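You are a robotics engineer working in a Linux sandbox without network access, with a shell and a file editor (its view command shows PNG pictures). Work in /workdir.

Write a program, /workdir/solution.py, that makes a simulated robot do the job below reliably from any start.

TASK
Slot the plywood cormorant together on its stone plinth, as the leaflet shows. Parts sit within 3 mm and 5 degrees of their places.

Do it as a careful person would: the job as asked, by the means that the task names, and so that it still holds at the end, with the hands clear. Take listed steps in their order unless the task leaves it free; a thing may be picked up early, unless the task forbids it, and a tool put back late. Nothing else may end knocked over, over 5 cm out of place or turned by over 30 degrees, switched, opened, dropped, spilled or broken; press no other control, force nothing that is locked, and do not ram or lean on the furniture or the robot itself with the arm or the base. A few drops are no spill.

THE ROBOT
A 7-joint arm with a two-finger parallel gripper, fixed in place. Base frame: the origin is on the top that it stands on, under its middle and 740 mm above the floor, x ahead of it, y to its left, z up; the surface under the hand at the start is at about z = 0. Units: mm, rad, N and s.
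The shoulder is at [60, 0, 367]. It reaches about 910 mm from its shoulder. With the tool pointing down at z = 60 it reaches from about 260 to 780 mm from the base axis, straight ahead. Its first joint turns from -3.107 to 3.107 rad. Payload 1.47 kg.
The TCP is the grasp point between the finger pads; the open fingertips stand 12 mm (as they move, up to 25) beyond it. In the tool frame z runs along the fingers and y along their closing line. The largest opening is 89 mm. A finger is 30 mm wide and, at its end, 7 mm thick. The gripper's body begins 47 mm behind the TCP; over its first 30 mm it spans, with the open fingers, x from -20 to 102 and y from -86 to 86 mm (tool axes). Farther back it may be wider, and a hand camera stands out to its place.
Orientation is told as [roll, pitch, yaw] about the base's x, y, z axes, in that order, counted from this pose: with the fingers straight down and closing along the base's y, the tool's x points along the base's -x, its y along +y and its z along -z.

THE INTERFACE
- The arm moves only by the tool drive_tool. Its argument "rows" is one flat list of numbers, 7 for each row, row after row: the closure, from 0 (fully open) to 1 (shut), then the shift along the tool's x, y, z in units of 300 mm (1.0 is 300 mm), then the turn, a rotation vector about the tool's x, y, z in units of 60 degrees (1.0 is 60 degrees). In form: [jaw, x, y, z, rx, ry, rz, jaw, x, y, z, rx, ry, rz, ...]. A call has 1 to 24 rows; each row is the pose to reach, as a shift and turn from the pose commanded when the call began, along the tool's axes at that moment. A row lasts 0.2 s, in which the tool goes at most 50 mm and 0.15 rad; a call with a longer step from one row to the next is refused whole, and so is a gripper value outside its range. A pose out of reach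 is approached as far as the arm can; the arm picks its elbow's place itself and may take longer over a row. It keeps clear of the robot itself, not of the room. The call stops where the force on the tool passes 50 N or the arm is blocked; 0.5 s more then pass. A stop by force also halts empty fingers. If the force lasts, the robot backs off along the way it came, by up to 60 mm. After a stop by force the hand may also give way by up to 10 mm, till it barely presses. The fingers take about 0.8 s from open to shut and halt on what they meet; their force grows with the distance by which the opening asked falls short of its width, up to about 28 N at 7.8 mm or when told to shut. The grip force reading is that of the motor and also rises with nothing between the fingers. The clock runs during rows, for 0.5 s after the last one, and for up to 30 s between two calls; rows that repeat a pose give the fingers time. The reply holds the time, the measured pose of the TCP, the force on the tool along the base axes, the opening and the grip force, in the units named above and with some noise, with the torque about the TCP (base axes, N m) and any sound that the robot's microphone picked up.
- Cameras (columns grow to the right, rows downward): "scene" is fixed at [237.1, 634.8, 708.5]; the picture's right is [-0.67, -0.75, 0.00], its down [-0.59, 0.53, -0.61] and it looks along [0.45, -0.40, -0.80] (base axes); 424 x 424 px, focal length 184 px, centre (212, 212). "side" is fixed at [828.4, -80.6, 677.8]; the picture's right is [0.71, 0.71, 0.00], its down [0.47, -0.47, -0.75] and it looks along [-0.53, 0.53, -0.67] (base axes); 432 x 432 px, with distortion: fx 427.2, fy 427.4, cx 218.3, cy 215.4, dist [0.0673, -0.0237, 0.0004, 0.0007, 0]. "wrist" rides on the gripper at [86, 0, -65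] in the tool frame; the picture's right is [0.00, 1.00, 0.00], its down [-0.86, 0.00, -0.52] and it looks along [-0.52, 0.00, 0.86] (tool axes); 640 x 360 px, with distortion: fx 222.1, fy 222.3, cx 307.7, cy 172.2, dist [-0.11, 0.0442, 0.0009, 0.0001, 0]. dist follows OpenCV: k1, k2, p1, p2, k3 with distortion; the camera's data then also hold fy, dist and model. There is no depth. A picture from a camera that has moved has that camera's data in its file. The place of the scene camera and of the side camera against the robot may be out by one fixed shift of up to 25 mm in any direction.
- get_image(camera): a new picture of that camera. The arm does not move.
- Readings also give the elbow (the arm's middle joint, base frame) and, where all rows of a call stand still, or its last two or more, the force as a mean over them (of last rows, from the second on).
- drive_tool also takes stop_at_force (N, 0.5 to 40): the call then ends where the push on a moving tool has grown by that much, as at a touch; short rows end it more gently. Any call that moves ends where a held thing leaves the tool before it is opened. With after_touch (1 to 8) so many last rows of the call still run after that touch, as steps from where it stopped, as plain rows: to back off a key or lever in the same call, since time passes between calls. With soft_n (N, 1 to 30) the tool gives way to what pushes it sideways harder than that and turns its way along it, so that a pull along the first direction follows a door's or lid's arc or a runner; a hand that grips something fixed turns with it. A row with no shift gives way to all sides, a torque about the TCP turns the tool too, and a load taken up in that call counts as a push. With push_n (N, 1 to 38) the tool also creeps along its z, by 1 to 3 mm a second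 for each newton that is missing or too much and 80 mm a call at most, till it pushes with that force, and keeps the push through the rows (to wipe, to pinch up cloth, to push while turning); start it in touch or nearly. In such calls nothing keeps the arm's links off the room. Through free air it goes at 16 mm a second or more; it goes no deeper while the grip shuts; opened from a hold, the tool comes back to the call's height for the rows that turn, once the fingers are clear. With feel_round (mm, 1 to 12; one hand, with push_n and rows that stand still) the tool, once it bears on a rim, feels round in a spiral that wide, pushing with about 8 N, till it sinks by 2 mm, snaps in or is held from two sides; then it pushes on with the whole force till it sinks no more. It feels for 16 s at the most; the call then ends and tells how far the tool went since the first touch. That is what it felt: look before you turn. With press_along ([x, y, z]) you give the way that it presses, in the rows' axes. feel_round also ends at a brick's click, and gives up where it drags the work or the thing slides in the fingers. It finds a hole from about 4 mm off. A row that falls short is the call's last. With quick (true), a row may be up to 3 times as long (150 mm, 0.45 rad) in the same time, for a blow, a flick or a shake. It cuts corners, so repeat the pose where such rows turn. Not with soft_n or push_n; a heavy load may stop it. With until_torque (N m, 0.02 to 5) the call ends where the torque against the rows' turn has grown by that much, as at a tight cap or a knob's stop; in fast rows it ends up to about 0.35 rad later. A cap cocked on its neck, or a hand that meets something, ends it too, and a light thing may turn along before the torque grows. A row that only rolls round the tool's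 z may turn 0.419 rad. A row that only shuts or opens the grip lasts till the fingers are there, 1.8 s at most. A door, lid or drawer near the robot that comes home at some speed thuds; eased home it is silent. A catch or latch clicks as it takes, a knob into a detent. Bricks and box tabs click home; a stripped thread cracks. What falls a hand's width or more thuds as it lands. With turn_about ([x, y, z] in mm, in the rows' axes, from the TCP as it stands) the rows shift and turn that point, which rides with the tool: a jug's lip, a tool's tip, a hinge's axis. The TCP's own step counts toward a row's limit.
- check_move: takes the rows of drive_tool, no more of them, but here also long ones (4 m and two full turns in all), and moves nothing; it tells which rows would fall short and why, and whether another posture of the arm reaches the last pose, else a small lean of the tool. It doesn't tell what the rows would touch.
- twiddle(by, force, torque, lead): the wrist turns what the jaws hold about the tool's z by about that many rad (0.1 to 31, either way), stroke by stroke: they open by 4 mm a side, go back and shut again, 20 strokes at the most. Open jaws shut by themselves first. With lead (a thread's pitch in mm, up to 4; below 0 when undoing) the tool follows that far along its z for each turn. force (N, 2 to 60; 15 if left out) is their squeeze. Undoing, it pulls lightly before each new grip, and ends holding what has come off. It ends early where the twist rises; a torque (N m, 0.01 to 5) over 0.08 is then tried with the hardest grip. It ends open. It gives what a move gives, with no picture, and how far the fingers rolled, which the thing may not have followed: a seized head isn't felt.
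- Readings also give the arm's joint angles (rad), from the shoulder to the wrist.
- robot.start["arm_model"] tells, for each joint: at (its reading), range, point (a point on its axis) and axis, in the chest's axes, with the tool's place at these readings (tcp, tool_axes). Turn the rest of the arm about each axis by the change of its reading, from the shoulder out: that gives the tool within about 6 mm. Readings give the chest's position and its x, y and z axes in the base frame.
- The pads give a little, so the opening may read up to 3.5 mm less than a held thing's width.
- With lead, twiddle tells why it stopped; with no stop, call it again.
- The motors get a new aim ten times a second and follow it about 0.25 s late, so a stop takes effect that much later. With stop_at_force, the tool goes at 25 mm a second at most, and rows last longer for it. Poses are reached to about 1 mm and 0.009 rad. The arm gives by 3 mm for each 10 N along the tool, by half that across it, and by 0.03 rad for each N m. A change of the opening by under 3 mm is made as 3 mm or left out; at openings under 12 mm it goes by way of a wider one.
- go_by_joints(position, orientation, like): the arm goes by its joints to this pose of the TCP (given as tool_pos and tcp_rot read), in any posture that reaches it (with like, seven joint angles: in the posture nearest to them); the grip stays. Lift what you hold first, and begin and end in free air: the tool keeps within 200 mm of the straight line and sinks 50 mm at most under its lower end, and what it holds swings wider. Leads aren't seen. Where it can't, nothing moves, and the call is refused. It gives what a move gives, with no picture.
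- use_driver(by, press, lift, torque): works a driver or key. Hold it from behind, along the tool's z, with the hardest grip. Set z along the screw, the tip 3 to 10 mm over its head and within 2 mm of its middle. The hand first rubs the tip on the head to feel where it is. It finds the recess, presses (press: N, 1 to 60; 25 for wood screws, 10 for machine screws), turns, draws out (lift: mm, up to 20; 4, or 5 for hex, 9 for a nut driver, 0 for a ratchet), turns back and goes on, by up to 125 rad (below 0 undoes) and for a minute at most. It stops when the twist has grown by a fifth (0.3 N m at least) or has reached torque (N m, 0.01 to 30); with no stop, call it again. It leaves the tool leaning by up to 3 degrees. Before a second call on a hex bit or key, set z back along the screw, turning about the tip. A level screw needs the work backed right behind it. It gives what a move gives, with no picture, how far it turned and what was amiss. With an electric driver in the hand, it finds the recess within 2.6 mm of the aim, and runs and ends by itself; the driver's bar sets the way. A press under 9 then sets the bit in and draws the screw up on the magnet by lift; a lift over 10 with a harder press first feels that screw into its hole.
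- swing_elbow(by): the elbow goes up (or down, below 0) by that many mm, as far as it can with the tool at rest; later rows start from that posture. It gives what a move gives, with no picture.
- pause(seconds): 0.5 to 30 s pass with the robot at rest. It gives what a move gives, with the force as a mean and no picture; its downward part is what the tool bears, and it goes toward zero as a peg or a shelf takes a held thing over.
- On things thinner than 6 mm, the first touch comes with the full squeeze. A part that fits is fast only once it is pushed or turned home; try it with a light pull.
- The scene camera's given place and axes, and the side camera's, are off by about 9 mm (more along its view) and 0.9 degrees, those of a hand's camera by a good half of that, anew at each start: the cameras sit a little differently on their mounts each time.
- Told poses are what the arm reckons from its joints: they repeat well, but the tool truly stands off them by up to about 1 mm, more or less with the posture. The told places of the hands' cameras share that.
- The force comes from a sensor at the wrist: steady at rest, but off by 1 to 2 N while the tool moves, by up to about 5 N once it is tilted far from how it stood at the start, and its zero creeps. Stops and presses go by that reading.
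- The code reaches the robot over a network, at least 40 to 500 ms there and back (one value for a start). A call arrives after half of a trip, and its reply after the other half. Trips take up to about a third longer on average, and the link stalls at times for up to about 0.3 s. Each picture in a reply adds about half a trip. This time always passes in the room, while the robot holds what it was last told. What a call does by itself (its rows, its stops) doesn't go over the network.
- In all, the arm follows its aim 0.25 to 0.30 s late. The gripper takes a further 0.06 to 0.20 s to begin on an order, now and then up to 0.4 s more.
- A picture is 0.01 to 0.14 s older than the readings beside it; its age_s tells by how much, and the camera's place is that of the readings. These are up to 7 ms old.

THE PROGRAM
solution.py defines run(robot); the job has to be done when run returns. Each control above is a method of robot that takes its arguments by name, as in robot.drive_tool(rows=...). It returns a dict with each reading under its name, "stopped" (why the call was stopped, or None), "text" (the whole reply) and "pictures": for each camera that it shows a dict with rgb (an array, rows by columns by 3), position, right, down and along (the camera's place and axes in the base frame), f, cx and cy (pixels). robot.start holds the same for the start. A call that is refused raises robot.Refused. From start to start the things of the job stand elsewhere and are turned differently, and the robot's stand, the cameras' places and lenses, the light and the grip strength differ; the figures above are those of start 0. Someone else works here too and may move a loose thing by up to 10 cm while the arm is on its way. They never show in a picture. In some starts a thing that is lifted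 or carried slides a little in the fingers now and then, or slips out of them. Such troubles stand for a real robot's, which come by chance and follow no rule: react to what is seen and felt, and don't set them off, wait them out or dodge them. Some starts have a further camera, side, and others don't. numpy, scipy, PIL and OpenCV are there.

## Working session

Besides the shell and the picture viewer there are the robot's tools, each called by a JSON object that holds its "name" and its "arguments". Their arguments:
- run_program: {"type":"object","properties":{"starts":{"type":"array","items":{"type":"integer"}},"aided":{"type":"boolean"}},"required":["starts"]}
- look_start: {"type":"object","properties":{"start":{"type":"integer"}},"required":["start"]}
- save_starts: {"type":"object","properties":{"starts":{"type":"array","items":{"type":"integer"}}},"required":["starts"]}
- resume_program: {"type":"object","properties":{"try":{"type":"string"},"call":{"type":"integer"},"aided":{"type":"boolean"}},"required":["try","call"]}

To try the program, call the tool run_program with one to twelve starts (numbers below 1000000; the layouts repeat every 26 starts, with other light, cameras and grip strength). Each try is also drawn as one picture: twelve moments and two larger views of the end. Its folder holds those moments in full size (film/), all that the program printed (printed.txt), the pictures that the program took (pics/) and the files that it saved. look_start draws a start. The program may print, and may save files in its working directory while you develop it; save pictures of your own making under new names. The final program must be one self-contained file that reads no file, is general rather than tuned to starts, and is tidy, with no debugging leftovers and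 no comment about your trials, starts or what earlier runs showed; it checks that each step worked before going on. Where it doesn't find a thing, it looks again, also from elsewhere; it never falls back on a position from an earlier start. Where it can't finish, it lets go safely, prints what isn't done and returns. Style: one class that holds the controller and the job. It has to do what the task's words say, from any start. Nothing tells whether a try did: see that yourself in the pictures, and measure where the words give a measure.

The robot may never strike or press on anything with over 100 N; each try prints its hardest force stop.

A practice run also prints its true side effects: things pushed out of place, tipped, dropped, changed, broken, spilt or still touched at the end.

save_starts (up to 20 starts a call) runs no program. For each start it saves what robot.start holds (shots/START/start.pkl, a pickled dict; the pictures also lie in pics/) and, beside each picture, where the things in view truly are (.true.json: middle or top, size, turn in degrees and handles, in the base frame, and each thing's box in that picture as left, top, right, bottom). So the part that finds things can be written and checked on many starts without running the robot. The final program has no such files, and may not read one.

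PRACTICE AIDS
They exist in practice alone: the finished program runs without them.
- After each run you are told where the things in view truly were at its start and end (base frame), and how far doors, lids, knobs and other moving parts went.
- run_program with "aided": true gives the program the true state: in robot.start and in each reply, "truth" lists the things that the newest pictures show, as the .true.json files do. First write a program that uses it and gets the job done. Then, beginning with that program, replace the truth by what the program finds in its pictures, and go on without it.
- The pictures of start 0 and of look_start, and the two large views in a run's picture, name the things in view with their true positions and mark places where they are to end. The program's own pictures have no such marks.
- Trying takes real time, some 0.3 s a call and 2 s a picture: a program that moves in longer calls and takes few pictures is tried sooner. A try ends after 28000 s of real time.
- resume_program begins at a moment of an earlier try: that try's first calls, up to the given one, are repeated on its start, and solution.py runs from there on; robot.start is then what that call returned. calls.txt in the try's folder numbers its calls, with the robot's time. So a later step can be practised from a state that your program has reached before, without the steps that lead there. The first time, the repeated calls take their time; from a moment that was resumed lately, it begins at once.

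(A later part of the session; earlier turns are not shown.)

```bash
cd /workdir && ls -la . src dev && wc -l src/*.py && cat dev/build.py
```

```text
.:
total 108
drwxr-xr-x 10 agent agent  4096 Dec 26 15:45 .
drwxr-xr-x 22 root  root   4096 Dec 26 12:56 ..
drwxr-xr-x  2 agent agent  4096 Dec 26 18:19 data
drwxr-xr-x  2 agent agent  4096 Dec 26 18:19 dev
drwxr-xr-x  2 agent agent  4096 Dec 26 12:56 pics
drwxr-xr-x 55 agent agent  4096 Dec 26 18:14 runs
drwxr-xr-x 42 agent agent  4096 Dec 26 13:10 shots
-rw-r--r--  1 agent agent 68880 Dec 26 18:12 solution.py
drwxr-xr-x  2 agent agent  4096 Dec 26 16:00 src
drwxr-xr-x  3 agent agent  4096 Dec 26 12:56 start0
drwxr-xr-x  3 agent agent  4096 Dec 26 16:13 tmp

dev:
total 848
drwxr-xr-x  2 agent agent   4096 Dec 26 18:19 .
drwxr-xr-x 10 agent agent   4096 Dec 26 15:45 ..
-rw-r--r--  1 agent agent   1857 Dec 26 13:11 base.py
-rw-r--r--  1 agent agent    366 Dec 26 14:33 build.py
-rw-r--r--  1 agent agent   3330 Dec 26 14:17 cal.pkl
-rw-r--r--  1 agent agent   1006 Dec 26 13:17 cal0.py
-rw-r--r--  1 agent agent   2213 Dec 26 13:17 cal1.py
-rw-r--r--  1 agent agent   1135 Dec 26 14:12 col.py
-rw-r--r--  1 agent agent   3105 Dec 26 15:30 collect.py
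-rw-r--r--  1 agent agent 623038 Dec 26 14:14 colours.pkl
-rw-r--r--  1 agent agent   1061 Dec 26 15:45 d1.py
-rw-r--r--  1 agent agent   1039 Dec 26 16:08 d10.py
-rw-r--r--  1 agent agent    506 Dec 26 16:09 d11.py
-rw-r--r--  1 agent agent   1420 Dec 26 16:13 d2.py
-rw-r--r--  1 agent agent    619 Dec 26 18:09 d3.py
-rw-r--r--  1 agent agent    580 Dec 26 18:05 d4.py
-rw-r--r--  1 agent agent    786 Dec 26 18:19 d5.py
-rw-r--r--  1 agent agent    933 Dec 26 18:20 d6.py
-rw-r--r--  1 agent agent   1137 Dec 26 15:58 d7.py
-rw-r--r--  1 agent agent    839 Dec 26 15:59 d8.py
-rw-r--r--  1 agent agent    797 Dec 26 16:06 d9.py
-rw-r--r--  1 agent agent    641 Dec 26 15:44 data.py
-rw-r--r--  1 agent agent   1037 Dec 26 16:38 drop.py
-rw-r--r--  1 agent agent    643 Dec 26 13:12 e1.py
-rw-r--r--  1 agent agent   1456 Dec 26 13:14 e2.py
-rw-r--r--  1 agent agent   1636 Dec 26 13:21 e3.py
-rw-r--r--  1 agent agent    454 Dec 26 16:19 ed.py
-rw-r--r--  1 agent agent   1080 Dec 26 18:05 ex.py
-rw-r--r--  1 agent agent    829 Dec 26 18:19 ex2.py
-rw-r--r--  1 agent agent   1138 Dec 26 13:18 faces.py
-rw-r--r--  1 agent agent   3364 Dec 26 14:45 gold.pkl
-rw-r--r--  1 agent agent   5552 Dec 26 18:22 h.py
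-rw-r--r--  1 agent agent    234 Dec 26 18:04 lg.sh
-rw-r--r--  1 agent agent   1685 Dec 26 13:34 lib.py
-rw-r--r--  1 agent agent   1539 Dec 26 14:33 off.py
-rw-r--r--  1 agent agent   1721 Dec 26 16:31 p1.py
-rw-r--r--  1 agent agent   1079 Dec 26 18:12 probe.py
-rw-r--r--  1 agent agent    910 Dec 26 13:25 shapes.py
-rw-r--r--  1 agent agent    664 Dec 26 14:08 sheet.py
-rw-r--r--  1 agent agent   1078 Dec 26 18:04 slides.py
-rw-r--r--  1 agent agent   5737 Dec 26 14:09 survey.py
-rw-r--r--  1 agent agent    282 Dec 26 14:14 t1.py
-rw-r--r--  1 agent agent   2030 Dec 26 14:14 t2.py
-rw-r--r--  1 agent agent    699 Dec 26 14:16 t3.py
-rw-r--r--  1 agent agent    959 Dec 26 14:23 t4.py
-rw-r--r--  1 agent agent    395 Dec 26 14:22 t5.py
-rw-r--r--  1 agent agent   1525 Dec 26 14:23 t6.py
-rw-r--r--  1 agent agent   1032 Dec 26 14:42 t7.py
-rw-r--r--  1 agent agent   1327 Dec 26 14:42 t8.py
-rw-r--r--  1 agent agent    409 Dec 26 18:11 tr.py
-rw-r--r--  1 agent agent  12187 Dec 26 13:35 v1.py
-rw-r--r--  1 agent agent  12037 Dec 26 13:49 v2.py
-rw-r--r--  1 agent agent   3403 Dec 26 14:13 vis.py
-rw-r--r--  1 agent agent    240 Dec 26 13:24 x2.npy

src:
total 92
drwxr-xr-x  2 agent agent  4096 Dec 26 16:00 .
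drwxr-xr-x 10 agent agent  4096 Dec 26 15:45 ..
-rw-r--r--  1 agent agent  2168 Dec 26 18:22 a_geometry.py
-rw-r--r--  1 agent agent  6310 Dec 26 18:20 b2_solids.py
-rw-r--r--  1 agent agent   955 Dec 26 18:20 b3_paint.py
-rw-r--r--  1 agent agent  3150 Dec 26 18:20 b4_grips.py
-rw-r--r--  1 agent agent  4262 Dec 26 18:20 b_shapes.py
-rw-r--r--  1 agent agent  9217 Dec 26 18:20 c_motion.py
-rw-r--r--  1 agent agent 15928 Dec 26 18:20 d_vision.py
-rw-r--r--  1 agent agent 27053 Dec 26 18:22 e_job.py
   85 src/a_geometry.py
  131 src/b2_solids.py
   22 src/b3_paint.py
   58 src/b4_grips.py
   81 src/b_shapes.py
  178 src/c_motion.py
  263 src/d_vision.py
  527 src/e_job.py
 1345 total
"""python dev/build.py [harness]  -> solution.py"""
import sys,glob
src=''.join(open(f).read() for f in sorted(glob.glob('/workdir/src/*.py'),key=lambda f:f.replace('b_shapes','b1')))
for h in sys.argv[1:]: src+='\n\n'+open(f'/workdir/dev/{h}.py').read()
open('/workdir/solution.py','w').write(src); compile(src,'solution.py','exec'); print(src.count('\n'),'lines')
```

```bash
cd /workdir && cat src/a_geometry.py src/b_shapes.py src/b2_solids.py
```

```text
"""Slots the plywood cormorant together on its stone plinth.

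Lengths are in mm. Poses are 4 x 4 matrices in the base frame. A flat part has
x along its face, y through its thickness and z up from its lower edge.
"""
import functools
import itertools
from collections import Counter
from operator import itemgetter
from types import SimpleNamespace

import cv2
import numpy as np
from scipy.ndimage import gaussian_filter, gaussian_filter1d, label
from scipy.optimize import least_squares
from scipy.spatial import cKDTree
from scipy.spatial.transform import Rotation

X, Y, Z = np.eye(3)
inv, norm, rating = np.linalg.inv, np.linalg.norm, itemgetter(0)


def frame(rotation=np.eye(3), origin=(0, 0, 0)):
    pose = np.eye(4)
    pose[:3, :3], pose[:3, 3] = rotation, origin
    return pose


def shift(offset):
    return frame(origin=offset)


def spin(vector):
    return frame(cv2.Rodrigues(np.array(vector, float))[0])


def turn(axis, degrees):
    return spin(axis * np.radians(degrees))


def nudge(change):
    """A small move, given in mm along and degrees about x, y and z."""
    return shift(change[:3]) @ spin(np.radians(change[3:6]))


def rotation_vector(pose):
    return Rotation.from_matrix(pose[:3, :3]).as_rotvec()


def apply(pose, points):
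    return np.asarray(points, float) @ pose[:3, :3].T + pose[:3, 3]


def heading(pose):
    return np.degrees(np.arctan2(pose[1, 0], pose[0, 0]))


def lying(pose):
    return abs(pose[2, 1]) > 0.65


def tilt(pose):
    """The angle in degrees between a pose's z and straight up."""
    return np.degrees(np.arccos(np.clip(pose[..., 2, 2], -1, 1)))


def difference(first, second):
    """The distance in mm and the angle in degrees between two poses."""
    return norm(first[:3, 3] - second[:3, 3]), np.degrees(norm(rotation_vector(inv(first) @ second)))


def unit(vectors):
    return vectors / (norm(vectors, axis=-1, keepdims=True) + 1e-9)


def soften(misses):
    """Shrinks large misses so that outliers barely count in a least-squares fit."""
    return np.sign(misses) * np.sqrt(np.log1p(misses ** 2))


def wrap(angle):
    return (angle + np.pi) % (2 * np.pi) - np.pi


DOWN = turn(Y, 180)


def slot(x, first_mouth, last_mouth, root):
    return [(x + 3.25, first_mouth), (x + 3.25, root), (x - 3.25, root), (x - 3.25, last_mouth)]


def mirrored(half):
    return half + [(-x, z) for x, z in half[::-1] if x > 0.1]


def rib(width, height, notched=False):
    """An ellipse with a flat foot and a slot up to its middle; some have two notches for the wings."""
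    radius = height / (1 + np.sqrt(0.75))
    middle, last = height - radius, np.arccos(42.5 / width) if notched else np.pi / 2
    half = [(3.25, middle), (3.25, 1.5), (4.5, 0)]
    half += [(width / 2 * np.cos(t), middle + radius * np.sin(t)) for t in np.linspace(-np.pi / 3, last, 14)]
    if notched:
        half += [(21.25, middle + 8), (14.75, middle + 8), (14.75, height - 6.5), (12.5, height - 2.5),
                 (6, height - 0.6), (0, height)]
    return mirrored(half)


# The kit, in the leaflet's order of assembly. Outlines run counterclockwise.
RIB_SLOTS = dict(white=46, yellow=19, orange=-8, red=-35, brown=-62, tail=-92)
WING = ([(-30, 0)] + [corner for x in (-17, 10, 37) for corner in slot(x, 0, 0, 14)[::-1]]
        + [(50, 0), (52, 21), (47, 46), (33, 65), (10, 79), (-24, 90), (-52, 92), (-39, 81.5), (-52, 76.5),
           (-37, 66.5), (-48, 60.5), (-33, 51.5), (-43, 43.5), (-29, 36.5), (-34, 28), (-30, 22)])
OUTLINES = dict(
    wave=([(-75, 0), (75, 0)]
          + [(crest + x, z) for crest in (50, 0, -50)
             for x, z in ((25, 24), (16, 25), (8, 29), (0, 36), (-8, 29), (-16, 25))] + [(-75, 24)]),
    body=([(-30, 0), (30, 0), (30, 23.5), (14, 33), (14, 51), (32, 52.8), (45, 55.2), (58, 59.7), (70, 66.2),
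           (79, 74), (85, 83), (87, 92), (86.5, 104), (83.5, 117), (79.5, 129), (78.5, 138), (82, 144.5),
           (92, 146.5), (110, 148.5), (124, 148.5), (130, 147), (131.5, 150), (127, 155), (113, 160), (96, 165),
           (84, 166.3), (74, 163.5), (66, 156), (60.5, 145), (60, 133), (62, 121), (64, 110), (63, 102.5), (57, 99)]
          + slot(46, 98.5, 100.5, 78) + slot(19, 103.5, 104, 78) + slot(-8, 104.5, 104.3, 78)
          + slot(-35, 102.3, 101, 78) + slot(-62, 96, 94.5, 78) + slot(-92, 90, 89, 78)
          + [(-106, 86.5), (-116, 83), (-122, 77.5), (-119, 72.5), (-108, 69), (-85, 65.3), (-60, 60.3),
             (-38, 54.5), (-14, 51), (-14, 33), (-30, 23.5)]),
    white=rib(46, 43),
    yellow=rib(60, 52, notched=True),
    orange=rib(66, 56, notched=True),
    red=rib(60, 50, notched=True),
    brown=rib(42, 37),
    tail=mirrored([(3.25, 16), (3.25, 0), (13, 0), (16, 17), (27, 38.5), (22, 48), (15.5, 52), (9, 47.5), (0, 49)]),
    wing1=WING,
    wing2=WING,
)
PARTS = list(OUTLINES)
OUTLINES.update(plinth=[(-100, 0), (100, 0), (100, 30), (-100, 30)])
BOARD, RAIL_HEIGHT = (370, 150, 12), 11
RAIL_ENDS = {**dict.fromkeys(PARTS, (-36, 36)), 'wave': (-80, 80), 'wing1': (-34, 70), 'wing2': (-34, 70)}


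def joint(base, seat, entry, play, push, holds=()):
    """How a part goes into a slot.

    seat is its pose on the base, entry the height over that at which they first meet, play the height from
    which it slides home by itself, push the force (N) that it may take and holds the fingertips' places (x, z).
    """
    return SimpleNamespace(base=base, seat=seat, entry=entry, play=play, push=push, holds=holds)


def rib_seat(name, height):
    return shift((RIB_SLOTS[name], 0, height)) @ turn(Z, -90)


JOINTS = dict(
    wave=joint('plinth', shift((0, -35.5, 20)), 10, 6.5, 9, [(0, 20), (50, 18)]),
    body=joint('plinth', shift((0, 6.5, 12)), 18, 9, 10, [(5, 78)]),
    white=joint('body', rib_seat('white', 58.5), 43, 13, 4, [(22, 13.5)]),
    yellow=joint('body', rib_seat('yellow', 54), 51, 19, 5, [(0, 37)]),
    orange=joint('body', rib_seat('orange', 52), 53, 19, 5, [(0, 41)]),
    red=joint('body', rib_seat('red', 55), 48, 19, 5, [(0, 35)]),
    brown=joint('body', rib_seat('brown', 61.5), 35, 14, 4, [(0, 25)]),
    tail=joint('body', rib_seat('tail', 62), 29, 9, 4, [(0, 33)]),
    wing1=joint('orange', inv(rib_seat('orange', 52)) @ shift((-18, 18, 72)), 33, 8, 5, [(-8, 54)]),
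    wing2=joint('orange', inv(rib_seat('orange', 52)) @ shift((-18, -18, 72)), 33, 8, 5, [(-8, 54)]),
)
INTO_RACK = joint('board', None, RAIL_HEIGHT, 6, 4)
ONTO_BOARD = joint('board', None, 20, 30, 4)


def solid(outline, thickness):
    """A flat shape's box, a map of the depth inside its outline, and points on its faces and edges.

    Each edge point comes with the edge's direction and the normals of the two faces that meet there.
    """
    corners = np.insert(np.array(outline, float), 1, 0, axis=1)
    sides = np.roll(corners, -1, axis=0) - corners
    normals = unit(np.cross(Y, sides))
    half = Y * thickness / 2
    edges = []
    for corner, side, normal, before in zip(corners, sides, normals, np.roll(normals, 1, axis=0)):
        for part, sign in itertools.product(midpoints(norm(side) / 3), (1, -1)):
            edges.append((corner + part * side + sign * half, unit(side), normal, sign * Y))
        if before @ side < 0:
            edges += [(corner + (2 * part - 1) * half, Y, normal, before) for part in midpoints(thickness / 3)]
    box = np.array([corners.min(0) - half, corners.max(0) + half])
    origin = np.floor(box[0, ::2]) - 10
    mask = np.zeros((box[1, ::2] - origin + 10).astype(int)[::-1], np.uint8)
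    cv2.fillPoly(mask, [np.round((corners[:, ::2] - origin) * 16).astype(np.int32)], 1, shift=4)
    inner = np.insert(np.argwhere(mask[::5, ::5])[:, ::-1] * 5 + origin, 1, 0, axis=1)
    edges = np.array(edges)
    cloud = np.vstack([edges[:, 0], inner - half, inner + half])
    rim = edges[edges[:, 3, 1] > 0.9]
    return SimpleNamespace(box=box, origin=origin, depth=-signed_distance(mask), inner=inner, edges=edges, cloud=cloud,
                           rim=rim[:, 0] - half, normals=rim[:, 2], centre=inner.mean(0))


def signed_distance(mask):
    outside, inside = (np.minimum(cv2.distanceTransform(layer, cv2.DIST_L2, 3), 999) for layer in (1 - mask, mask))
    return outside - inside + mask - 0.5


def midpoints(count):
    count = max(1, round(count))
    return (np.arange(count) + 0.5) / count


def plan_grid(pose, half_length, half_width, step):
    """A rectangular grid of points in a pose's x-y plane."""
    x, y = np.meshgrid(np.arange(-half_length, half_length + 1, step), np.arange(-half_width, half_width + 1, step))
    return apply(pose, np.stack([x, y, 0 * x], -1))


def match_plan(plan, grid, pattern, radius, yaws):
    """Finds a pattern in a plan view over a square grid. Gives the correlation and the pattern's pose.

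    pattern(x, y) tells where it is bright and where it counts; radius is its size in cells of the grid.
    """
    step, best = norm(grid[0, 1] - grid[0, 0]), (-1, None)
    for yaw in yaws:
        x, y, _ = np.moveaxis(plan_grid(turn(Z, -yaw), radius * step, radius * step, step), -1, 0)
        bright, counts = (np.float32(layer) for layer in pattern(x, y))
        scores = cv2.matchTemplate(np.float32(plan), cv2.GaussianBlur(bright, (0, 0), 1), cv2.TM_CCOEFF_NORMED,
                                   mask=counts)
        scores = np.where(abs(scores) < 1, scores, 0)
        row, column = np.unravel_index(scores.argmax(), scores.shape)
        if scores[row, column] > best[0]:
            best = scores[row, column], shift(grid[row + radius, column + radius]) @ turn(Z, yaw)
    return best


def lookup(image, places):
    """Interpolates an image at an array of (column, row) places with at least two axes before the last."""
    places = places.astype(np.float32)
    flat = places.reshape(-1, places.shape[-2], 2)
    values = cv2.remap(image, flat, None, cv2.INTER_LINEAR, borderMode=cv2.BORDER_REPLICATE)
    return values.reshape(places.shape[:-1] + image.shape[2:])


def box_crossing(box, start, rays):
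    """Where rays enter and leave a box, as fractions of their lengths."""
    hits = (box[:, None] - start) / np.where(abs(rays) < 1e-6, 1e-6, rays)
    return np.maximum(hits.min(0).max(1), 0), np.minimum(hits.max(0).min(1), 1)


SOLIDS = {name: solid(outline, 102 if name == 'plinth' else 6) for name, outline in OUTLINES.items()}


def fingertip(opening):
    """How far the fingertips stand beyond the TCP."""
    return np.sqrt(55 ** 2 - (opening / 2 - 9) ** 2) - 30


def hand_boxes(opening):
    """Boxes around the fingers and the palm, in tool axes."""
    tip, half = fingertip(opening), opening / 2
    finger = np.array([[(-15, half, tip - 22), (15, half + 7, tip)],
                       [(-15, half, tip - 48), (15, half + 12, tip - 22)],
                       [(-16, half, tip - 70), (16, half + 20, tip - 42)],
                       [(-12, half, tip - 100), (12, half + 42, tip - 52)]])
    return np.vstack([finger, np.sort(finger * (1, -1, 1), axis=1), [[(-20, -45, -77), (20, 45, -47)]]])


WRIST_BOXES = np.array([[(-38, -55, -260), (38, 55, -77)], [(-62, -22, -140), (-35, 22, -88)],
                        [(68, -22, -105), (118, 22, -55)], [(35, -10, -150), (90, 10, -85)],
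                        [(-80, -80, -310), (80, 80, -200)]])
CORNERS = np.array(list(itertools.product((True, False), repeat=3)))
CAMERA = np.array([86, 0, -65])
STROKE = 89


def box_gap(boxes, points, most):
    """The least distance from points to boxes, up to the most; below 0 where a point is inside."""
    for box in boxes:
        near = points
        for axis in (2, 0, 1):
            near = near[(near[:, axis] > box[0, axis] - most) & (near[:, axis] < box[1, axis] + most)]
        if len(near):
            beyond = np.maximum(box[0] - near, near - box[1])
            most = min(most, (norm(np.maximum(beyond, 0), axis=1) + np.minimum(beyond.max(1), 0)).min())
    return most


def path(start, end, step):
    """Poses at even steps along a straight line."""
    offset, twist = end[:3, 3] - start[:3, 3], rotation_vector(inv(start) @ end)
    count = int(np.ceil(max(norm(offset) / step, norm(twist) / 0.1, 1)))
    return [shift(part * offset) @ start @ spin(part * twist) for part in np.arange(1, count + 1) / count]


def viewpoint(target, distance, yaw, pitch=0, roll=0, slant=0.3):
    """The tool's pose from which its camera sees a point at that slant from the fingers' direction."""
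    attitude = turn(Z, yaw) @ turn(X, 180) @ turn(Y, pitch) @ turn(X, roll)
    return shift(target) @ attitude @ shift(-distance * unit(Z - slant * X) - CAMERA)


def leaned_out(pose, target, degrees):
    """A pose swung about a point so that the wrist comes nearer to the robot."""
    return shift(target) @ turn(unit(np.cross(target, Z)), degrees) @ shift(-target) @ pose
```

```bash
cd /workdir && cat src/b3_paint.py src/b4_grips.py src/c_motion.py
```

```text
# Ranges of hue (degrees), saturation and value under white light; a paint may have several.
ANY_HUE = (-100, 400)
TEAL = [((162, 202), (0.33, 2), (0.05, 2))]
PAINTS = dict(
    wave=[((208, 260), (0.3, 2), (0.08, 2))],
    body=[(ANY_HUE, (-1, 0.36), (-1, 0.33)), ((-100, 25), (-1, 0.25), (-1, 0.48))],
    white=[(ANY_HUE, (-1, 0.13), (0.45, 2)), ((0, 38), (-1, 0.22), (0.38, 2)), ((0, 34), (-1, 0.29), (0.33, 2))],
    yellow=[((37, 75), (0.6, 2), (0.25, 2)), ((47, 75), (0.45, 2), (0.7, 2))],
    orange=[((18, 32), (0.72, 2), (0.36, 2)), ((26, 41), (0.62, 2), (0.7, 2))],
    red=[((-20, 15), (0.5, 2), (0.12, 2))],
    brown=[((14, 28), (0.5, 0.82), (0.1, 0.75))],
    tail=[((85, 157), (0.22, 2), (0.1, 2))],
    wing1=TEAL,
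    wing2=TEAL,
    plinth=[(ANY_HUE, (-1, 0.2), (0.35, 2))],
    board=[((24, 38), (0.3, 0.6), (0.25, 2))],
)


def alike(name, other):
    return PAINTS.get(name) is PAINTS[other] or (name, other) == ('white', 'plinth')


def flips(name):
    """The turns that leave a part looking the same."""
    return [turn(Z, 0), turn(Z, 180)] if name in RIB_SLOTS or name == 'wave' else [turn(Z, 0)]


def stances(name):
    """Poses in which a part rests on its rim over the origin: upright, or rolled along its face.

    A long foot is set down with a corner first.
    """
    rolls = dict(wave=(0, 90, -90), body=(3,), tail=(0, 70, -70), wing1=(5, 101, -74), wing2=(5, 101, -74))
    for roll in rolls.get(name, (0, 30, -30, 60, -60)):
        pose = turn(Y, roll) @ shift(-SOLIDS[name].centre)
        yield shift(-apply(pose, SOLIDS[name].rim)[:, 2].min() * Z) @ pose


# A grip is a cost, the tool's pose in the part's frame, and the opening before and after it.

def top_grips(name):
    """Grips on the faces that leave the part's slots and foot free."""
    best = 16 if name == 'white' else 0
    for rank, (x, z) in enumerate(JOINTS[name].holds):
        for flip, side, lean in itertools.product(flips(name)[:1 + bool(x)], (0, 180), range(-56, 57, 8)):
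            tips = flip @ shift((x, 0, z + 15 * abs(np.sin(np.radians(lean))))) @ turn(Y, lean) @ turn(Z, side)
            yield 10 * rank + 0.2 * abs(lean - best), tips @ DOWN @ shift(-fingertip(6) * Z), 16


def face_grips(name):
    """Grips on the faces from all round the rim."""
    shape = SOLIDS[name]
    for point, side, lean in itertools.product(shape.rim[::4], (0, 180), (0, -25, 25)):
        x, _, z = point - shape.centre
        tips = shift(point) @ turn(Y, np.degrees(np.arctan2(x, z)) + lean) @ turn(Z, side) @ shift(-15 * Z)
        if lookup(shape.depth, apply(tips, [[5 * Z]])[..., ::2] - shape.origin) > 4:
            yield 4 + 0.1 * abs(lean) + 0.05 * np.hypot(x, z), tips @ DOWN @ shift(-fingertip(6) * Z), 20


def edge_grips(name):
    """Grips on opposite points of the rim. Where the tool is tilted, the fingertips' corners hold the part."""
    shape = SOLIDS[name]
    normals = unit(gaussian_filter1d(shape.normals, 1, axis=0, mode='wrap'))
    chords = shape.rim[:, None] - shape.rim
    widths, squareness = norm(chords, axis=2), (unit(chords) * normals[:, None]).sum(2)
    slopes = np.degrees(np.arccos(np.clip(np.minimum(squareness, squareness.T), -1, 1)))
    taken = set()
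    for one, other in sorted(np.argwhere((slopes < 24) & (widths > 15) & (widths < 82)), key=lambda at: slopes[*at]):
        middle, across = (shape.rim[one] + shape.rim[other]) / 2, unit(chords[one, other])
        cell = (*np.round(middle / 5), *np.round(across * 3))
        if cell not in taken:
            taken.add(cell)
            cost = 0.2 * slopes[one, other] + 0.05 * norm(np.cross(shape.centre - middle, across))
            for up, lean in itertools.product((Y, -Y), (0, -25, 25, -32, 32, -50, 50, -56, 56, -62, 62)):
                lead = -4 / np.tan(np.radians(2 * lean)) if lean else 0
                tips = frame(np.array([np.cross(up, across), across, -up]).T, middle - 4 * up) @ shift(lead * X)
                grip = tips @ turn(Y, lean) @ shift((15 * np.sign(lean), 0, -fingertip(widths[one, other])))
                yield cost, grip, min(widths[one, other] + 12, STROKE)


class Cormorant:
    """Controls the arm and builds the cormorant. A step that fails raises RuntimeError and is tried anew."""

    def __init__(self, robot):
        self.robot, self.now = robot, robot.start
        self.arm = {key: np.array(value, float) for key, value in self.now['arm_model'].items()}
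        self.chest = frame(np.array(self.now['chest axes']).T, self.now['chest position'])
        self.opening = STROKE
        self.held = self.grip = None
        self.mount, self.white = np.zeros(6), np.ones(3, np.float32)
        self.ground, self.headroom = BOARD[2], 180
        self.board, self.walls, self.doubt = None, [], False
        self.poses, self.racks, self.built = {}, {}, []
        self.handled, self.decoys = set(), []
        self.random = np.random.default_rng(0)

    # ---- the arm ----

    def tool(self):
        return frame(Rotation.from_euler('xyz', self.now['tcp_rot']).as_matrix(), self.now['tool_pos']) @ DOWN

    def forward(self, joints):
        """The tool's pose at these joint angles, with each joint's axis and a point on it."""
        pose, axes, points = self.chest, [], []
        for axis, point, angle in zip(self.arm['axis'], self.arm['point'], joints - self.arm['at']):
            axes.append(pose[:3, :3] @ axis)
            points.append(apply(pose, point))
            pose = pose @ shift(point) @ spin(axis * angle) @ shift(-point)
        return pose @ frame(self.arm['tool_axes'].T, self.arm['tcp']), np.array(axes), np.array(points)

    def solve(self, goal, joints=None):
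        """Joint angles for a pose, or None: those nearest to the given ones, or else with the elbow straight up."""
        fresh = joints is None
        if fresh:
            azimuth = np.arctan2(goal[1, 3], goal[0, 3] - 60)
            joints = (azimuth, 0.5, 0, 1.8, 0, 0.84, wrap(azimuth - np.radians(heading(goal))))
        joints, (low, high) = np.array(joints, float), self.arm['range'].T
        for _ in range(20):
            pose, axes, points = self.forward(joints)
            error = np.r_[goal[:3, 3] - pose[:3, 3], 300 * rotation_vector(goal @ inv(pose))]
            if norm(error) < 1:
                joints[6] = wrap(joints[6]) if fresh else joints[6]
                return joints if np.all((joints > low + 0.1) & (joints < high - 0.1)) else None
            jacobian = np.vstack([np.cross(axes, pose[:3, 3] - points).T, 300 * axes.T])
            jacobian[:, 2] *= not fresh
            step = jacobian.T @ np.linalg.solve(jacobian @ jacobian.T + 100 * np.eye(6), error)
            joints += step * min(1, 0.6 / abs(step).max())
        return None

    def take(self, reply):
        """Keeps a reply's readings, and track of the held part."""
        self.now = reply
        if self.held:
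            self.poses[self.held] = self.tool() @ inv(self.grip)
            if reply['width'] < 3 or 'left the tool' in (reply['stopped'] or ''):
                name, self.held, self.doubt = self.held, None, True
                del self.poses[name]
                raise RuntimeError(f'the {name} part slipped out of the fingers')

    def drive(self, goal, step, via=(), **options):
        """Moves the tool in straight lines, by that many mm a row. Tells whether it got there."""
        corners = [self.tool(), *via, goal]
        poses = [pose for start, end in zip(corners, corners[1:]) for pose in path(start, end, step)]
        for first in range(0, len(poses), 23):
            batch = poses[first:first + 23]
            rows = [(1 - self.opening / STROKE, *change[:3, 3] / 300, *rotation_vector(change) * 3 / np.pi)
                    for change in inv(self.tool()) @ np.array(batch + batch[-1:])]
            self.take(self.robot.drive_tool(rows=np.ravel(rows).tolist(), **options))
            if self.now['stopped'] or difference(self.tool(), batch[-1])[0] > 4:
                return False
        return True

    def move(self, goal, step=30, **options):
        if not self.drive(goal, step, **options):
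            self.doubt = True
            raise RuntimeError(f'the arm stopped short ({self.now["stopped"]})')

    def settle(self, goal):
        """Moves to a pose and corrects until the readings agree with it, or something is touched."""
        for _ in range(3):
            distance, angle = difference(self.tool(), goal)
            if (distance > 0.5 or angle > 0.3) and not self.drive(goal, 15, stop_at_force=6):
                return

    def swing(self, goal, joints):
        """Goes through free air by the joints."""
        angles = Rotation.from_matrix((goal @ DOWN)[:3, :3]).as_euler('xyz')
        self.take(self.robot.go_by_joints(position=goal[:3, 3].tolist(), orientation=angles.tolist(),
                                          like=joints.tolist()))
        if self.now['stopped']:
            self.doubt = True
            raise RuntimeError(f'the arm stopped short ({self.now["stopped"]})')

    def set_fingers(self, opening):
        self.opening = opening
        change = [1 - opening / STROKE] + [0] * 6
        self.take(self.robot.drive_tool(rows=change * 2))

    # ---- keeping clear ----

    def obstacles(self, without=None):
        """Points on all that is known to stand about: parts, plinth, rails, the board's edge and the leaflet."""
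        clouds = [apply(pose, SOLIDS[name].cloud) for name, pose in self.poses.items() if name != without]
        if 'plinth' in self.poses:
            clouds.append(plan_grid(self.poses['plinth'] @ shift(30 * Z), 100, 50, 5))
        for name, rack in self.racks.items():
            first, last = RAIL_ENDS[name]
            clouds += [plan_grid(rack @ shift(((first + last) / 2, 0, z)), (last - first) / 2, 12, 4)
                       for z in (RAIL_HEIGHT / 2, RAIL_HEIGHT)]
        if self.board is not None:
            top = plan_grid(self.board, *BOARD[:2], 5)
            clouds += [top[[0, -1]], top[:, [0, -1]]]
        clouds += [plan_grid(wall @ turn(X, 79) @ shift(140 * Y), 400, 140, 20) for wall in self.walls]
        return np.vstack([np.empty((0, 3))] + [cloud.reshape(-1, 3) for cloud in clouds])

    def floor(self, points):
        """The height of the board or the table under points."""
        if self.board is None:
            return self.ground
        return self.ground - BOARD[2] * (abs(apply(inv(self.board), points)[..., :2]) > BOARD[:2]).any(-1)

    def clearance(self, tool, opening, obstacles, most, loaded=False):
        """The room around the hand at a pose, and around what it holds if loaded, up to the most."""
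        solids = [(tool, hand_boxes(opening)), (tool, WRIST_BOXES)]
        if loaded:
            solids.append((tool @ inv(self.grip), SOLIDS[self.held].box[None]))
        for pose, boxes in solids:
            corners = apply(pose, np.where(CORNERS, boxes[:, :1], boxes[:, 1:]))
            most = min(most, (corners[..., 2] - self.floor(corners)).min() - self.headroom)
            if most > 0:
                points, low, high = apply(inv(pose), obstacles), boxes.min((0, 1)) - most, boxes.max((0, 1)) + most
                most = box_gap(boxes, points[(points[:, 1] > low[1]) & (points[:, 1] < high[1])], most)
        return most

    def route(self, goal, opening):
        """The lowest clear way to a pose, or None: up to one gate, by the joints to another, and down."""
        start, obstacles = self.tool(), self.obstacles(self.held)

        def clear(poses, opening):
            return all(self.clearance(pose, opening, obstacles, 19, bool(self.held)) > 18 for pose in poses)

        def gate(end, height, opening, like=None):
            for inset in (1, 0.88, 0.76):
                pose = frame(end[:3, :3], (*end[:2, 3] * inset, max(height, end[2, 3])))
                joints = self.solve(pose, like)
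                if joints is not None and clear(path(end, pose, 20)[-1 if inset == 1 else 1:], opening):
                    return pose, joints
            return None, None

        for height in np.arange(min(start[2, 3], goal[2, 3]), 460, 20):
            first, begin = gate(start, height, self.now['width'], self.now['joint angles'])
            last, end = gate(goal, height, opening)
            if first is not None and last is not None:
                count = int(abs(end - begin).max() / 0.04) + 2
                between = [self.forward(joints)[0] for joints in np.linspace(begin, end, count)]
                if clear(between, opening):
                    return first, between, last, end
        return None

    def travel(self, goal, opening):
        """Takes the hand to a pose, to arrive that far open, if there is a way. Tells whether there was."""
        route = self.solve(goal) is not None and self.route(goal, self.now['width'] if self.held else opening)
        if not route:
            return False
        first, between, last, joints = route
        if self.held:
            self.move(goal, 22, via=[first, *between[5:-3:5], last])
            return True
        if difference(self.tool(), first)[0] > 1:
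            self.move(first)
        if opening != self.opening:
            self.set_fingers(opening)
        self.swing(last, joints)
        if difference(last, goal)[0] > 1:
            self.move(goal)
        return True
```

```bash
cd /workdir && cat src/d_vision.py
```

```text
    # ---- pictures ----

    def look(self):
        """Takes a picture with the hand's camera."""
        picture = self.robot.get_image(camera='wrist')['pictures']['wrist']
        axes = Rotation.from_matrix(np.array([picture['right'], picture['down'], picture['along']]).T)
        lens = np.array([[picture['f'], 0, picture['cx']], [0, picture.get('fy', picture['f']), picture['cy']],
                         [0, 0, 1]])
        view = SimpleNamespace(rgb=picture['rgb'].astype(np.float32) / 255, lens=lens, paints={},
                               told=frame(axes.as_matrix(), picture['position']),
                               dist=np.array(picture.get('dist', np.zeros(5)), float))
        height, width = view.rgb.shape[:2]
        pixels = np.mgrid[1.5:height:4, 1.5:width:4][::-1].transpose(1, 2, 0)
        rays = np.insert(cv2.undistortPoints(pixels.reshape(-1, 1, 2), lens, view.dist)[:, 0], 2, 1, axis=1)
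        eye = inv(self.tool()) @ self.camera(view)
        clear = np.ones(len(rays), bool)
        for box in hand_boxes(self.now['width']):
            enter, leave = box_crossing(box + [[-2], [2]], eye[:3, 3], 300 * rays @ eye[:3, :3].T)
            clear &= enter >= leave
        view.clear = cv2.resize(clear.reshape(pixels.shape[:2]).astype(np.float32), (width, height))
        view.clear[:3] = view.clear[-3:] = view.clear[:, :3] = view.clear[:, -3:] = 0
        return view

    def camera(self, view):
        return view.told @ nudge(self.mount)

    def project(self, points, view):
        camera = self.camera(view)
        local = (points - camera[:3, 3]) @ camera[:3, :3]
        x, y = np.moveaxis(np.clip(local[..., :2] / np.maximum(local[..., 2:], 1), -3, 3), -1, 0)
        k1, k2, p1, p2, k3 = view.dist
        r = x * x + y * y
        gain = 1 + r * (k1 + r * (k2 + r * k3)) + 2 * (p1 * y + p2 * x)
        return np.stack([x * gain + p2 * r, y * gain + p1 * r], -1) * view.lens.diagonal()[:2] + view.lens[:2, 2]

    def paint(self, name, view):
        """How well each pixel matches a thing's colour, from 0 to 1."""
        if name not in view.paints:
            hsv = cv2.cvtColor(cv2.GaussianBlur(view.rgb, (0, 0), 0.6) / self.white, cv2.COLOR_RGB2HSV)
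            hsv[..., 0] = (hsv[..., 0] + 40) % 360 - 40
            match = 0
            for ranges in PAINTS[name]:
                low, high = np.array(ranges, np.float32).T
                margin = np.minimum(hsv - low, high - hsv) / np.float32([4, 0.08, 0.08])
                match = np.maximum(match, np.clip(margin.min(2) + 0.5, 0, 1))
            view.paints[name] = match
        return view.paints[name]

    def covered(self, name, points, view, poses):
        """Which points lie behind a known thing, or in front of one that has the same colour as the named."""
        covered = np.zeros(len(points), bool)
        for other, pose in poses.items():
            shape, eye = SOLIDS[other], apply(inv(pose), self.camera(view)[:3, 3])
            rays = (apply(inv(pose), points) - eye) * (3 if alike(name, other) else 0.99)
            enter, leave = box_crossing(shape.box, eye, rays)
            near = enter < leave
            if near.any():
                stops = eye + rays[near, None] * np.linspace(enter[near], leave[near], 10).T[..., None]
                covered[near] |= (lookup(shape.depth, stops[..., ::2] - shape.origin) > 0).any(1)
        return covered

    # ---- measuring a pose from a thing's silhouette ----

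    def silhouette(self, name, poses, view):
        """The visible silhouette: its points on the thing, their pixels and the outward directions there.

        A lying part's rim is in shade, so the outline of its upper face stands in.
        """
        pose, edges = poses[name], SOLIDS[name].edges
        sights = apply(inv(pose), self.camera(view)[:3, 3]) - edges[:, 0]
        facing = np.einsum('nij,nj->ni', edges[:, 2:], sights) > 0
        outward = unit(np.cross(sights, edges[:, 1])) * norm(sights, axis=1)[:, None] / view.lens[0, 0]
        outward *= np.sign((outward * (edges[:, 2] + edges[:, 3] * (not lying(pose)))).sum(1))[:, None]
        points, ahead, beside = (apply(pose, edges[:, 0] + step) for step in (0, edges[:, 1], 2.5 * outward))
        pixels = self.project(points, view)
        normals = unit(self.project(ahead, view) - pixels)[:, ::-1] * (1, -1)
        normals *= np.sign(((self.project(beside, view) - pixels) * normals).sum(1))[:, None]
        if lying(pose):
            seen = facing[:, 1] & (edges[:, 3, 1] * pose[2, 1] > 0.1)
            poses = {other: poses[other] for other in poses if other != name}
        else:
            seen = (facing[:, 0] != facing[:, 1]) & (points[:, 2] > self.ground + RAIL_HEIGHT + 1)
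        seen &= lookup(view.clear, pixels[:, None])[:, 0] > 0.9
        seen[seen] = ~self.covered(name, beside[seen], view, poses)
        return edges[seen, 0], pixels[seen], normals[seen]

    def edges(self, name, poses, view, reach):
        """Seeks the silhouette's edge up to reach pixels from where it is expected.

        Gives the points for which it was found, where, the outward directions, and how many were sought.
        """
        points, pixels, normals = self.silhouette(name, poses, view)
        if not len(points):
            return points, pixels, normals, 0
        steps = np.arange(-reach - 4, reach + 4.1, 0.25)
        lines = pixels[:, None] + steps[:, None] * normals[:, None]
        along = normals[:, None, ::-1] * (1, -1)
        match, colour = (sum(lookup(image, lines + side * along) for side in (-1, 0, 1)) / 3
                         for image in (self.paint(name, view), view.rgb))
        if lying(poses[name]):
            match *= colour.max(2) / ((match * colour.max(2)).max(1, keepdims=True) + 0.02)
        rows = np.arange(len(points))
        drop = -12 * gaussian_filter1d(match, 5, axis=1, order=1)
        rough = (drop * np.exp(-0.3 * (steps / reach) ** 2))[:, 16:-16].argmax(1) + 16
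        contrast = colour[rows, rough - 7] - colour[rows, rough + 7]
        slope = -gaussian_filter1d(np.einsum('nsc,nc->ns', colour, contrast), 3, axis=1, order=1)
        fine = np.where(abs(np.arange(len(steps)) - rough[:, None]) <= 6, slope, -1).argmax(1)
        before, peak, after = (slope[rows, fine + k] for k in (-1, 0, 1))
        offset = steps[fine] + 0.125 * np.clip((after - before) / (2 * peak - before - after + 1e-9), -1, 1)
        found = (drop[rows, rough] > 0.4) & (abs(fine - rough) < 6)
        return points[found], (pixels + offset[:, None] * normals)[found], normals[found], len(points)

    def fit(self, names, views, spread, reaches=(5, 2, 1.5), pivot=None, mount=0):
        """Moves the named things as one until their silhouettes match the pictures.

        spread is how far they may be off, in mm and degrees along and about the axes of the pivot (or of the
        first thing); mount is the same for the camera on the hand. Gives the new poses and the share of the
        silhouettes that was found.
        """
        start = {name: self.poses[name] for name in names}
        pivot = start[names[0]] if pivot is None else pivot
        scale = np.r_[spread, np.zeros(6) + mount]
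        free, change = scale > 0, np.r_[np.zeros(6), self.mount]

        def moved():
            return {name: pivot @ nudge(change) @ inv(pivot) @ pose for name, pose in start.items()}

        def misses(values):
            change[free] = values
            self.mount, poses = change[6:], moved()
            return np.concatenate([((self.project(apply(poses[name], points), view) - pixels) * normals).sum(1)
                                   for name, view, points, pixels, normals, _ in found])

        for reach in reaches:
            poses, tolerance = {**self.poses, **moved()}, 0.2 * reach + 0.1
            found = [(name, view, *self.edges(name, poses, view, reach)) for name in names for view in views]
            best = least_squares(lambda values: np.r_[soften(misses(values) / tolerance), values / scale[free]],
                                 change[free], x_scale=scale[free], max_nfev=15).x
            matched = (abs(misses(best)) < 1).sum()
        return moved(), matched / max(20, sum(sought for *_, sought in found))

    def blemish(self, name, views):
        """The share of a part's face that differs in brightness from the rest, as where a slot is."""
        shape, pose, shares = SOLIDS[name], self.poses[name], [0]
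        others = {other: self.poses[other] for other in self.poses if other != name}
        face = np.insert(np.argwhere(shape.depth[::2, ::2] > 2)[:, ::-1] * 2 + shape.origin, 1, 0, axis=1)
        for view in views:
            sight = unit(apply(inv(pose), self.camera(view)[:3, 3]) - shape.centre)
            points = apply(pose, face + 3 * np.sign(sight[1]) * Y)
            pixels = self.project(points, view)[:, None]
            seen = (lookup(view.clear, pixels)[:, 0] > 0.9) & ~self.covered(None, points, view, others)
            seen &= lying(pose) | (points[:, 2] > self.ground + RAIL_HEIGHT + 3)
            if abs(sight[1]) > 0.3 and seen.sum() > 30:
                values = lookup(view.rgb, pixels[seen]).max(2)
                shares.append((abs(values / (np.median(values) + 0.01) - 1) > 0.2).mean())
        return np.mean(shares)

    # ---- searching ----

    def likeness(self, points, views, images):
        """The mean of an image of each view at these points, over the views that show them."""
        total = count = 0
        for view, image in zip(views, images):
            pixels = self.project(points, view)
            clear = lookup(view.clear, pixels)
            total, count = total + clear * lookup(image, pixels), count + clear
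        return total / np.maximum(count, 2)

    def patches(self, name, view):
        """The distance in pixels to where a part's colour shows, below 0 within; known look-alikes are left out."""
        mask = cv2.medianBlur(np.uint8(self.paint(name, view) > 0.5), 3)
        for other, pose in self.poses.items():
            if other != name and alike(name, other):
                box = SOLIDS[other].box * 1.03
                layers = [np.insert(np.array(OUTLINES[other], float), 1, y, axis=1) for y in np.arange(*box[:, 1], 1.5)]
                for layer in np.int32(self.project(apply(pose, layers), view) + 0.5):
                    cv2.polylines(cv2.fillPoly(mask, [layer], 0), [layer], True, 0, 2)
        return signed_distance(mask)

    def blobs(self, name, views, patches, grid):
        """The largest clusters of points in a grid that show in patches small enough to be the part."""
        masks, area = [], np.prod(np.ptp(SOLIDS[name].box[:, ::2], axis=0))
        for view, patch in zip(views, patches):
            labels, _ = label(patch < 1)
            largest = 3 * area * (view.lens[0, 0] / (view.told[2, 3] - 60)) ** 2
            masks.append(np.float32((labels > 0) & (np.bincount(labels.ravel())[labels] < largest)))
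        votes = self.likeness(grid, views, masks)
        for wall in self.walls if self.board is not None else ():
            votes[apply(inv(wall), grid)[..., 1] > 0] = 0
        for other, place in self.decoys:
            votes[(norm(grid - place, axis=-1) < 25) & (other == name)] = 0
        labels, _ = label(votes > max(0.45, 0.8 * votes.max()))
        return [grid[labels == index + 1] for index in np.argsort(-np.bincount(labels.ravel())[1:])[:4]]

    def agreement(self, probes, centres, turns, views, patches, blur):
        """For many poses of a part, how nearly its rim runs along the patches' edges and its face lies within."""
        points = np.einsum('nij,spj->snpi', turns.as_matrix(), probes, optimize=True) + centres[:, None]
        total = count = 0
        for view, patch in zip(views, patches):
            pixels = self.project(np.float32(points), view)
            size = norm(centres - view.told[:3, 3], axis=1)[:, None] / view.lens[0, 0]
            front, back, inner = lookup(patch, pixels) * size
            clear = lookup(view.clear, pixels[0])
            rim, face = (1 / (1 + (miss / blur) ** 2) for miss in (np.maximum(front, back), np.maximum(inner, 0)))
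            total, count = total + (clear * rim * face).mean(1), count + clear.mean(1)
        return total / np.maximum(count, 2) - 0.02 * np.maximum(-3 - points[..., 2].min((0, 2)), 0)

    def search(self, name, views, area, standing):
        """Yields likely poses of a part over a grid of places, standing on the board or lying anyhow."""
        shape, patches = SOLIDS[name], [self.patches(name, view) for view in views]
        shown = np.flatnonzero(shape.rim[:, 2] > (RAIL_HEIGHT + 2 if standing else -1))
        shown = shown[np.linspace(0, len(shown) - 1, 48).astype(int)]
        rim = shape.rim[shown] - shape.centre
        probes, radius = np.array([rim + 3 * Y, rim - 3 * Y, rim - 3 * shape.normals[shown]]), norm(rim, axis=1).max()
        free = np.array((1, 1, 0, 0, 0, 1) if standing else (1,) * 6)
        heights = np.array([self.ground + shape.centre[2]]) if standing else np.arange(3, 170, 5)
        for inside in self.blobs(name, views, patches, area * (1, 1, 0) + heights[:, None, None, None] * Z):
            count = 1000 if standing else 8000
            centres = (self.random.choice(inside, count) + self.random.choice(inside, count)) / 2
            turns = Rotation.from_quat(self.random.normal(size=(count, 4)) * np.r_[free[3:], 1])
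            scores = self.agreement(probes[:, ::2], centres, turns, views, patches, radius / 8)
            for step, kept in zip(np.geomspace(radius / 6, 0.4, 16), np.geomspace(count / 20, 12, 16).astype(int)):
                parents = np.repeat(np.argsort(-scores)[:kept], 12)
                noise = self.random.normal(size=(len(parents), 6)) * free * step
                noise[::12] = 0
                centres = centres[parents] + noise[:, :3]
                turns = Rotation.from_rotvec(noise[:, 3:] * 2 / radius) * turns[parents]
                scores = self.agreement(probes, centres, turns, views, patches, 1 + step / 2)
                best = scores.reshape(-1, 12).argmax(1) + np.arange(0, len(parents), 12)
                centres, turns, scores = centres[best], turns[best], scores[best]
            best = scores.argmax()
            yield frame(turns[best].as_matrix(), centres[best]) @ shift(-shape.centre)

    def spot_plinth(self, views, middle):
        """Seeks the plinth's pale top about a place. Gives how well it matched, and the plinth's rough pose."""
        def pattern(x, y):
            face = (abs(x) < 100) & (abs(y) < 51)
            for name, length in (('body', 60), ('wave', 150)):
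                face &= (abs(x) > length / 2) | (abs(y - JOINTS[name].seat[1, 3]) > 3.5)
            return face, (abs(x) < 115) & (abs(y) < 66)

        top = plan_grid(shift((*middle[:2], self.ground + 30)), 600, 600, 3)
        plan = np.median([lookup(view.rgb[..., 2], self.project(top, view)) for view in views], axis=0)
        score, pose = match_plan(plan, top, pattern, 43, range(0, 360, 5))
        return score, shift(-30 * Z) @ pose

    def spot_board(self, views):
        """Gives the pose of the middle of the board's top."""
        def pattern(x, y):
            beyond = np.maximum(abs(x) - BOARD[0], abs(y) - BOARD[1])
            return beyond < 0, abs(beyond) < 30

        top = plan_grid(shift(self.poses['plinth'][:3, 3]), 640, 640, 5)
        plan = self.likeness(top, views, [self.paint('board', view) for view in views]) ** 2
        return match_plan(plan, top, pattern, 88, range(180))[1]

    def balance_white(self, view):
        """Takes the colour of the light from the plinth's top."""
        top = plan_grid(self.poses['plinth'] @ shift(30 * Z), 80, 40, 8)
        colours = lookup(view.rgb, self.project(top, view)).reshape(-1, 3)
        self.white = np.median(colours / (colours[:, 1:2] + 1e-3), axis=0)
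        view.paints.clear()
```

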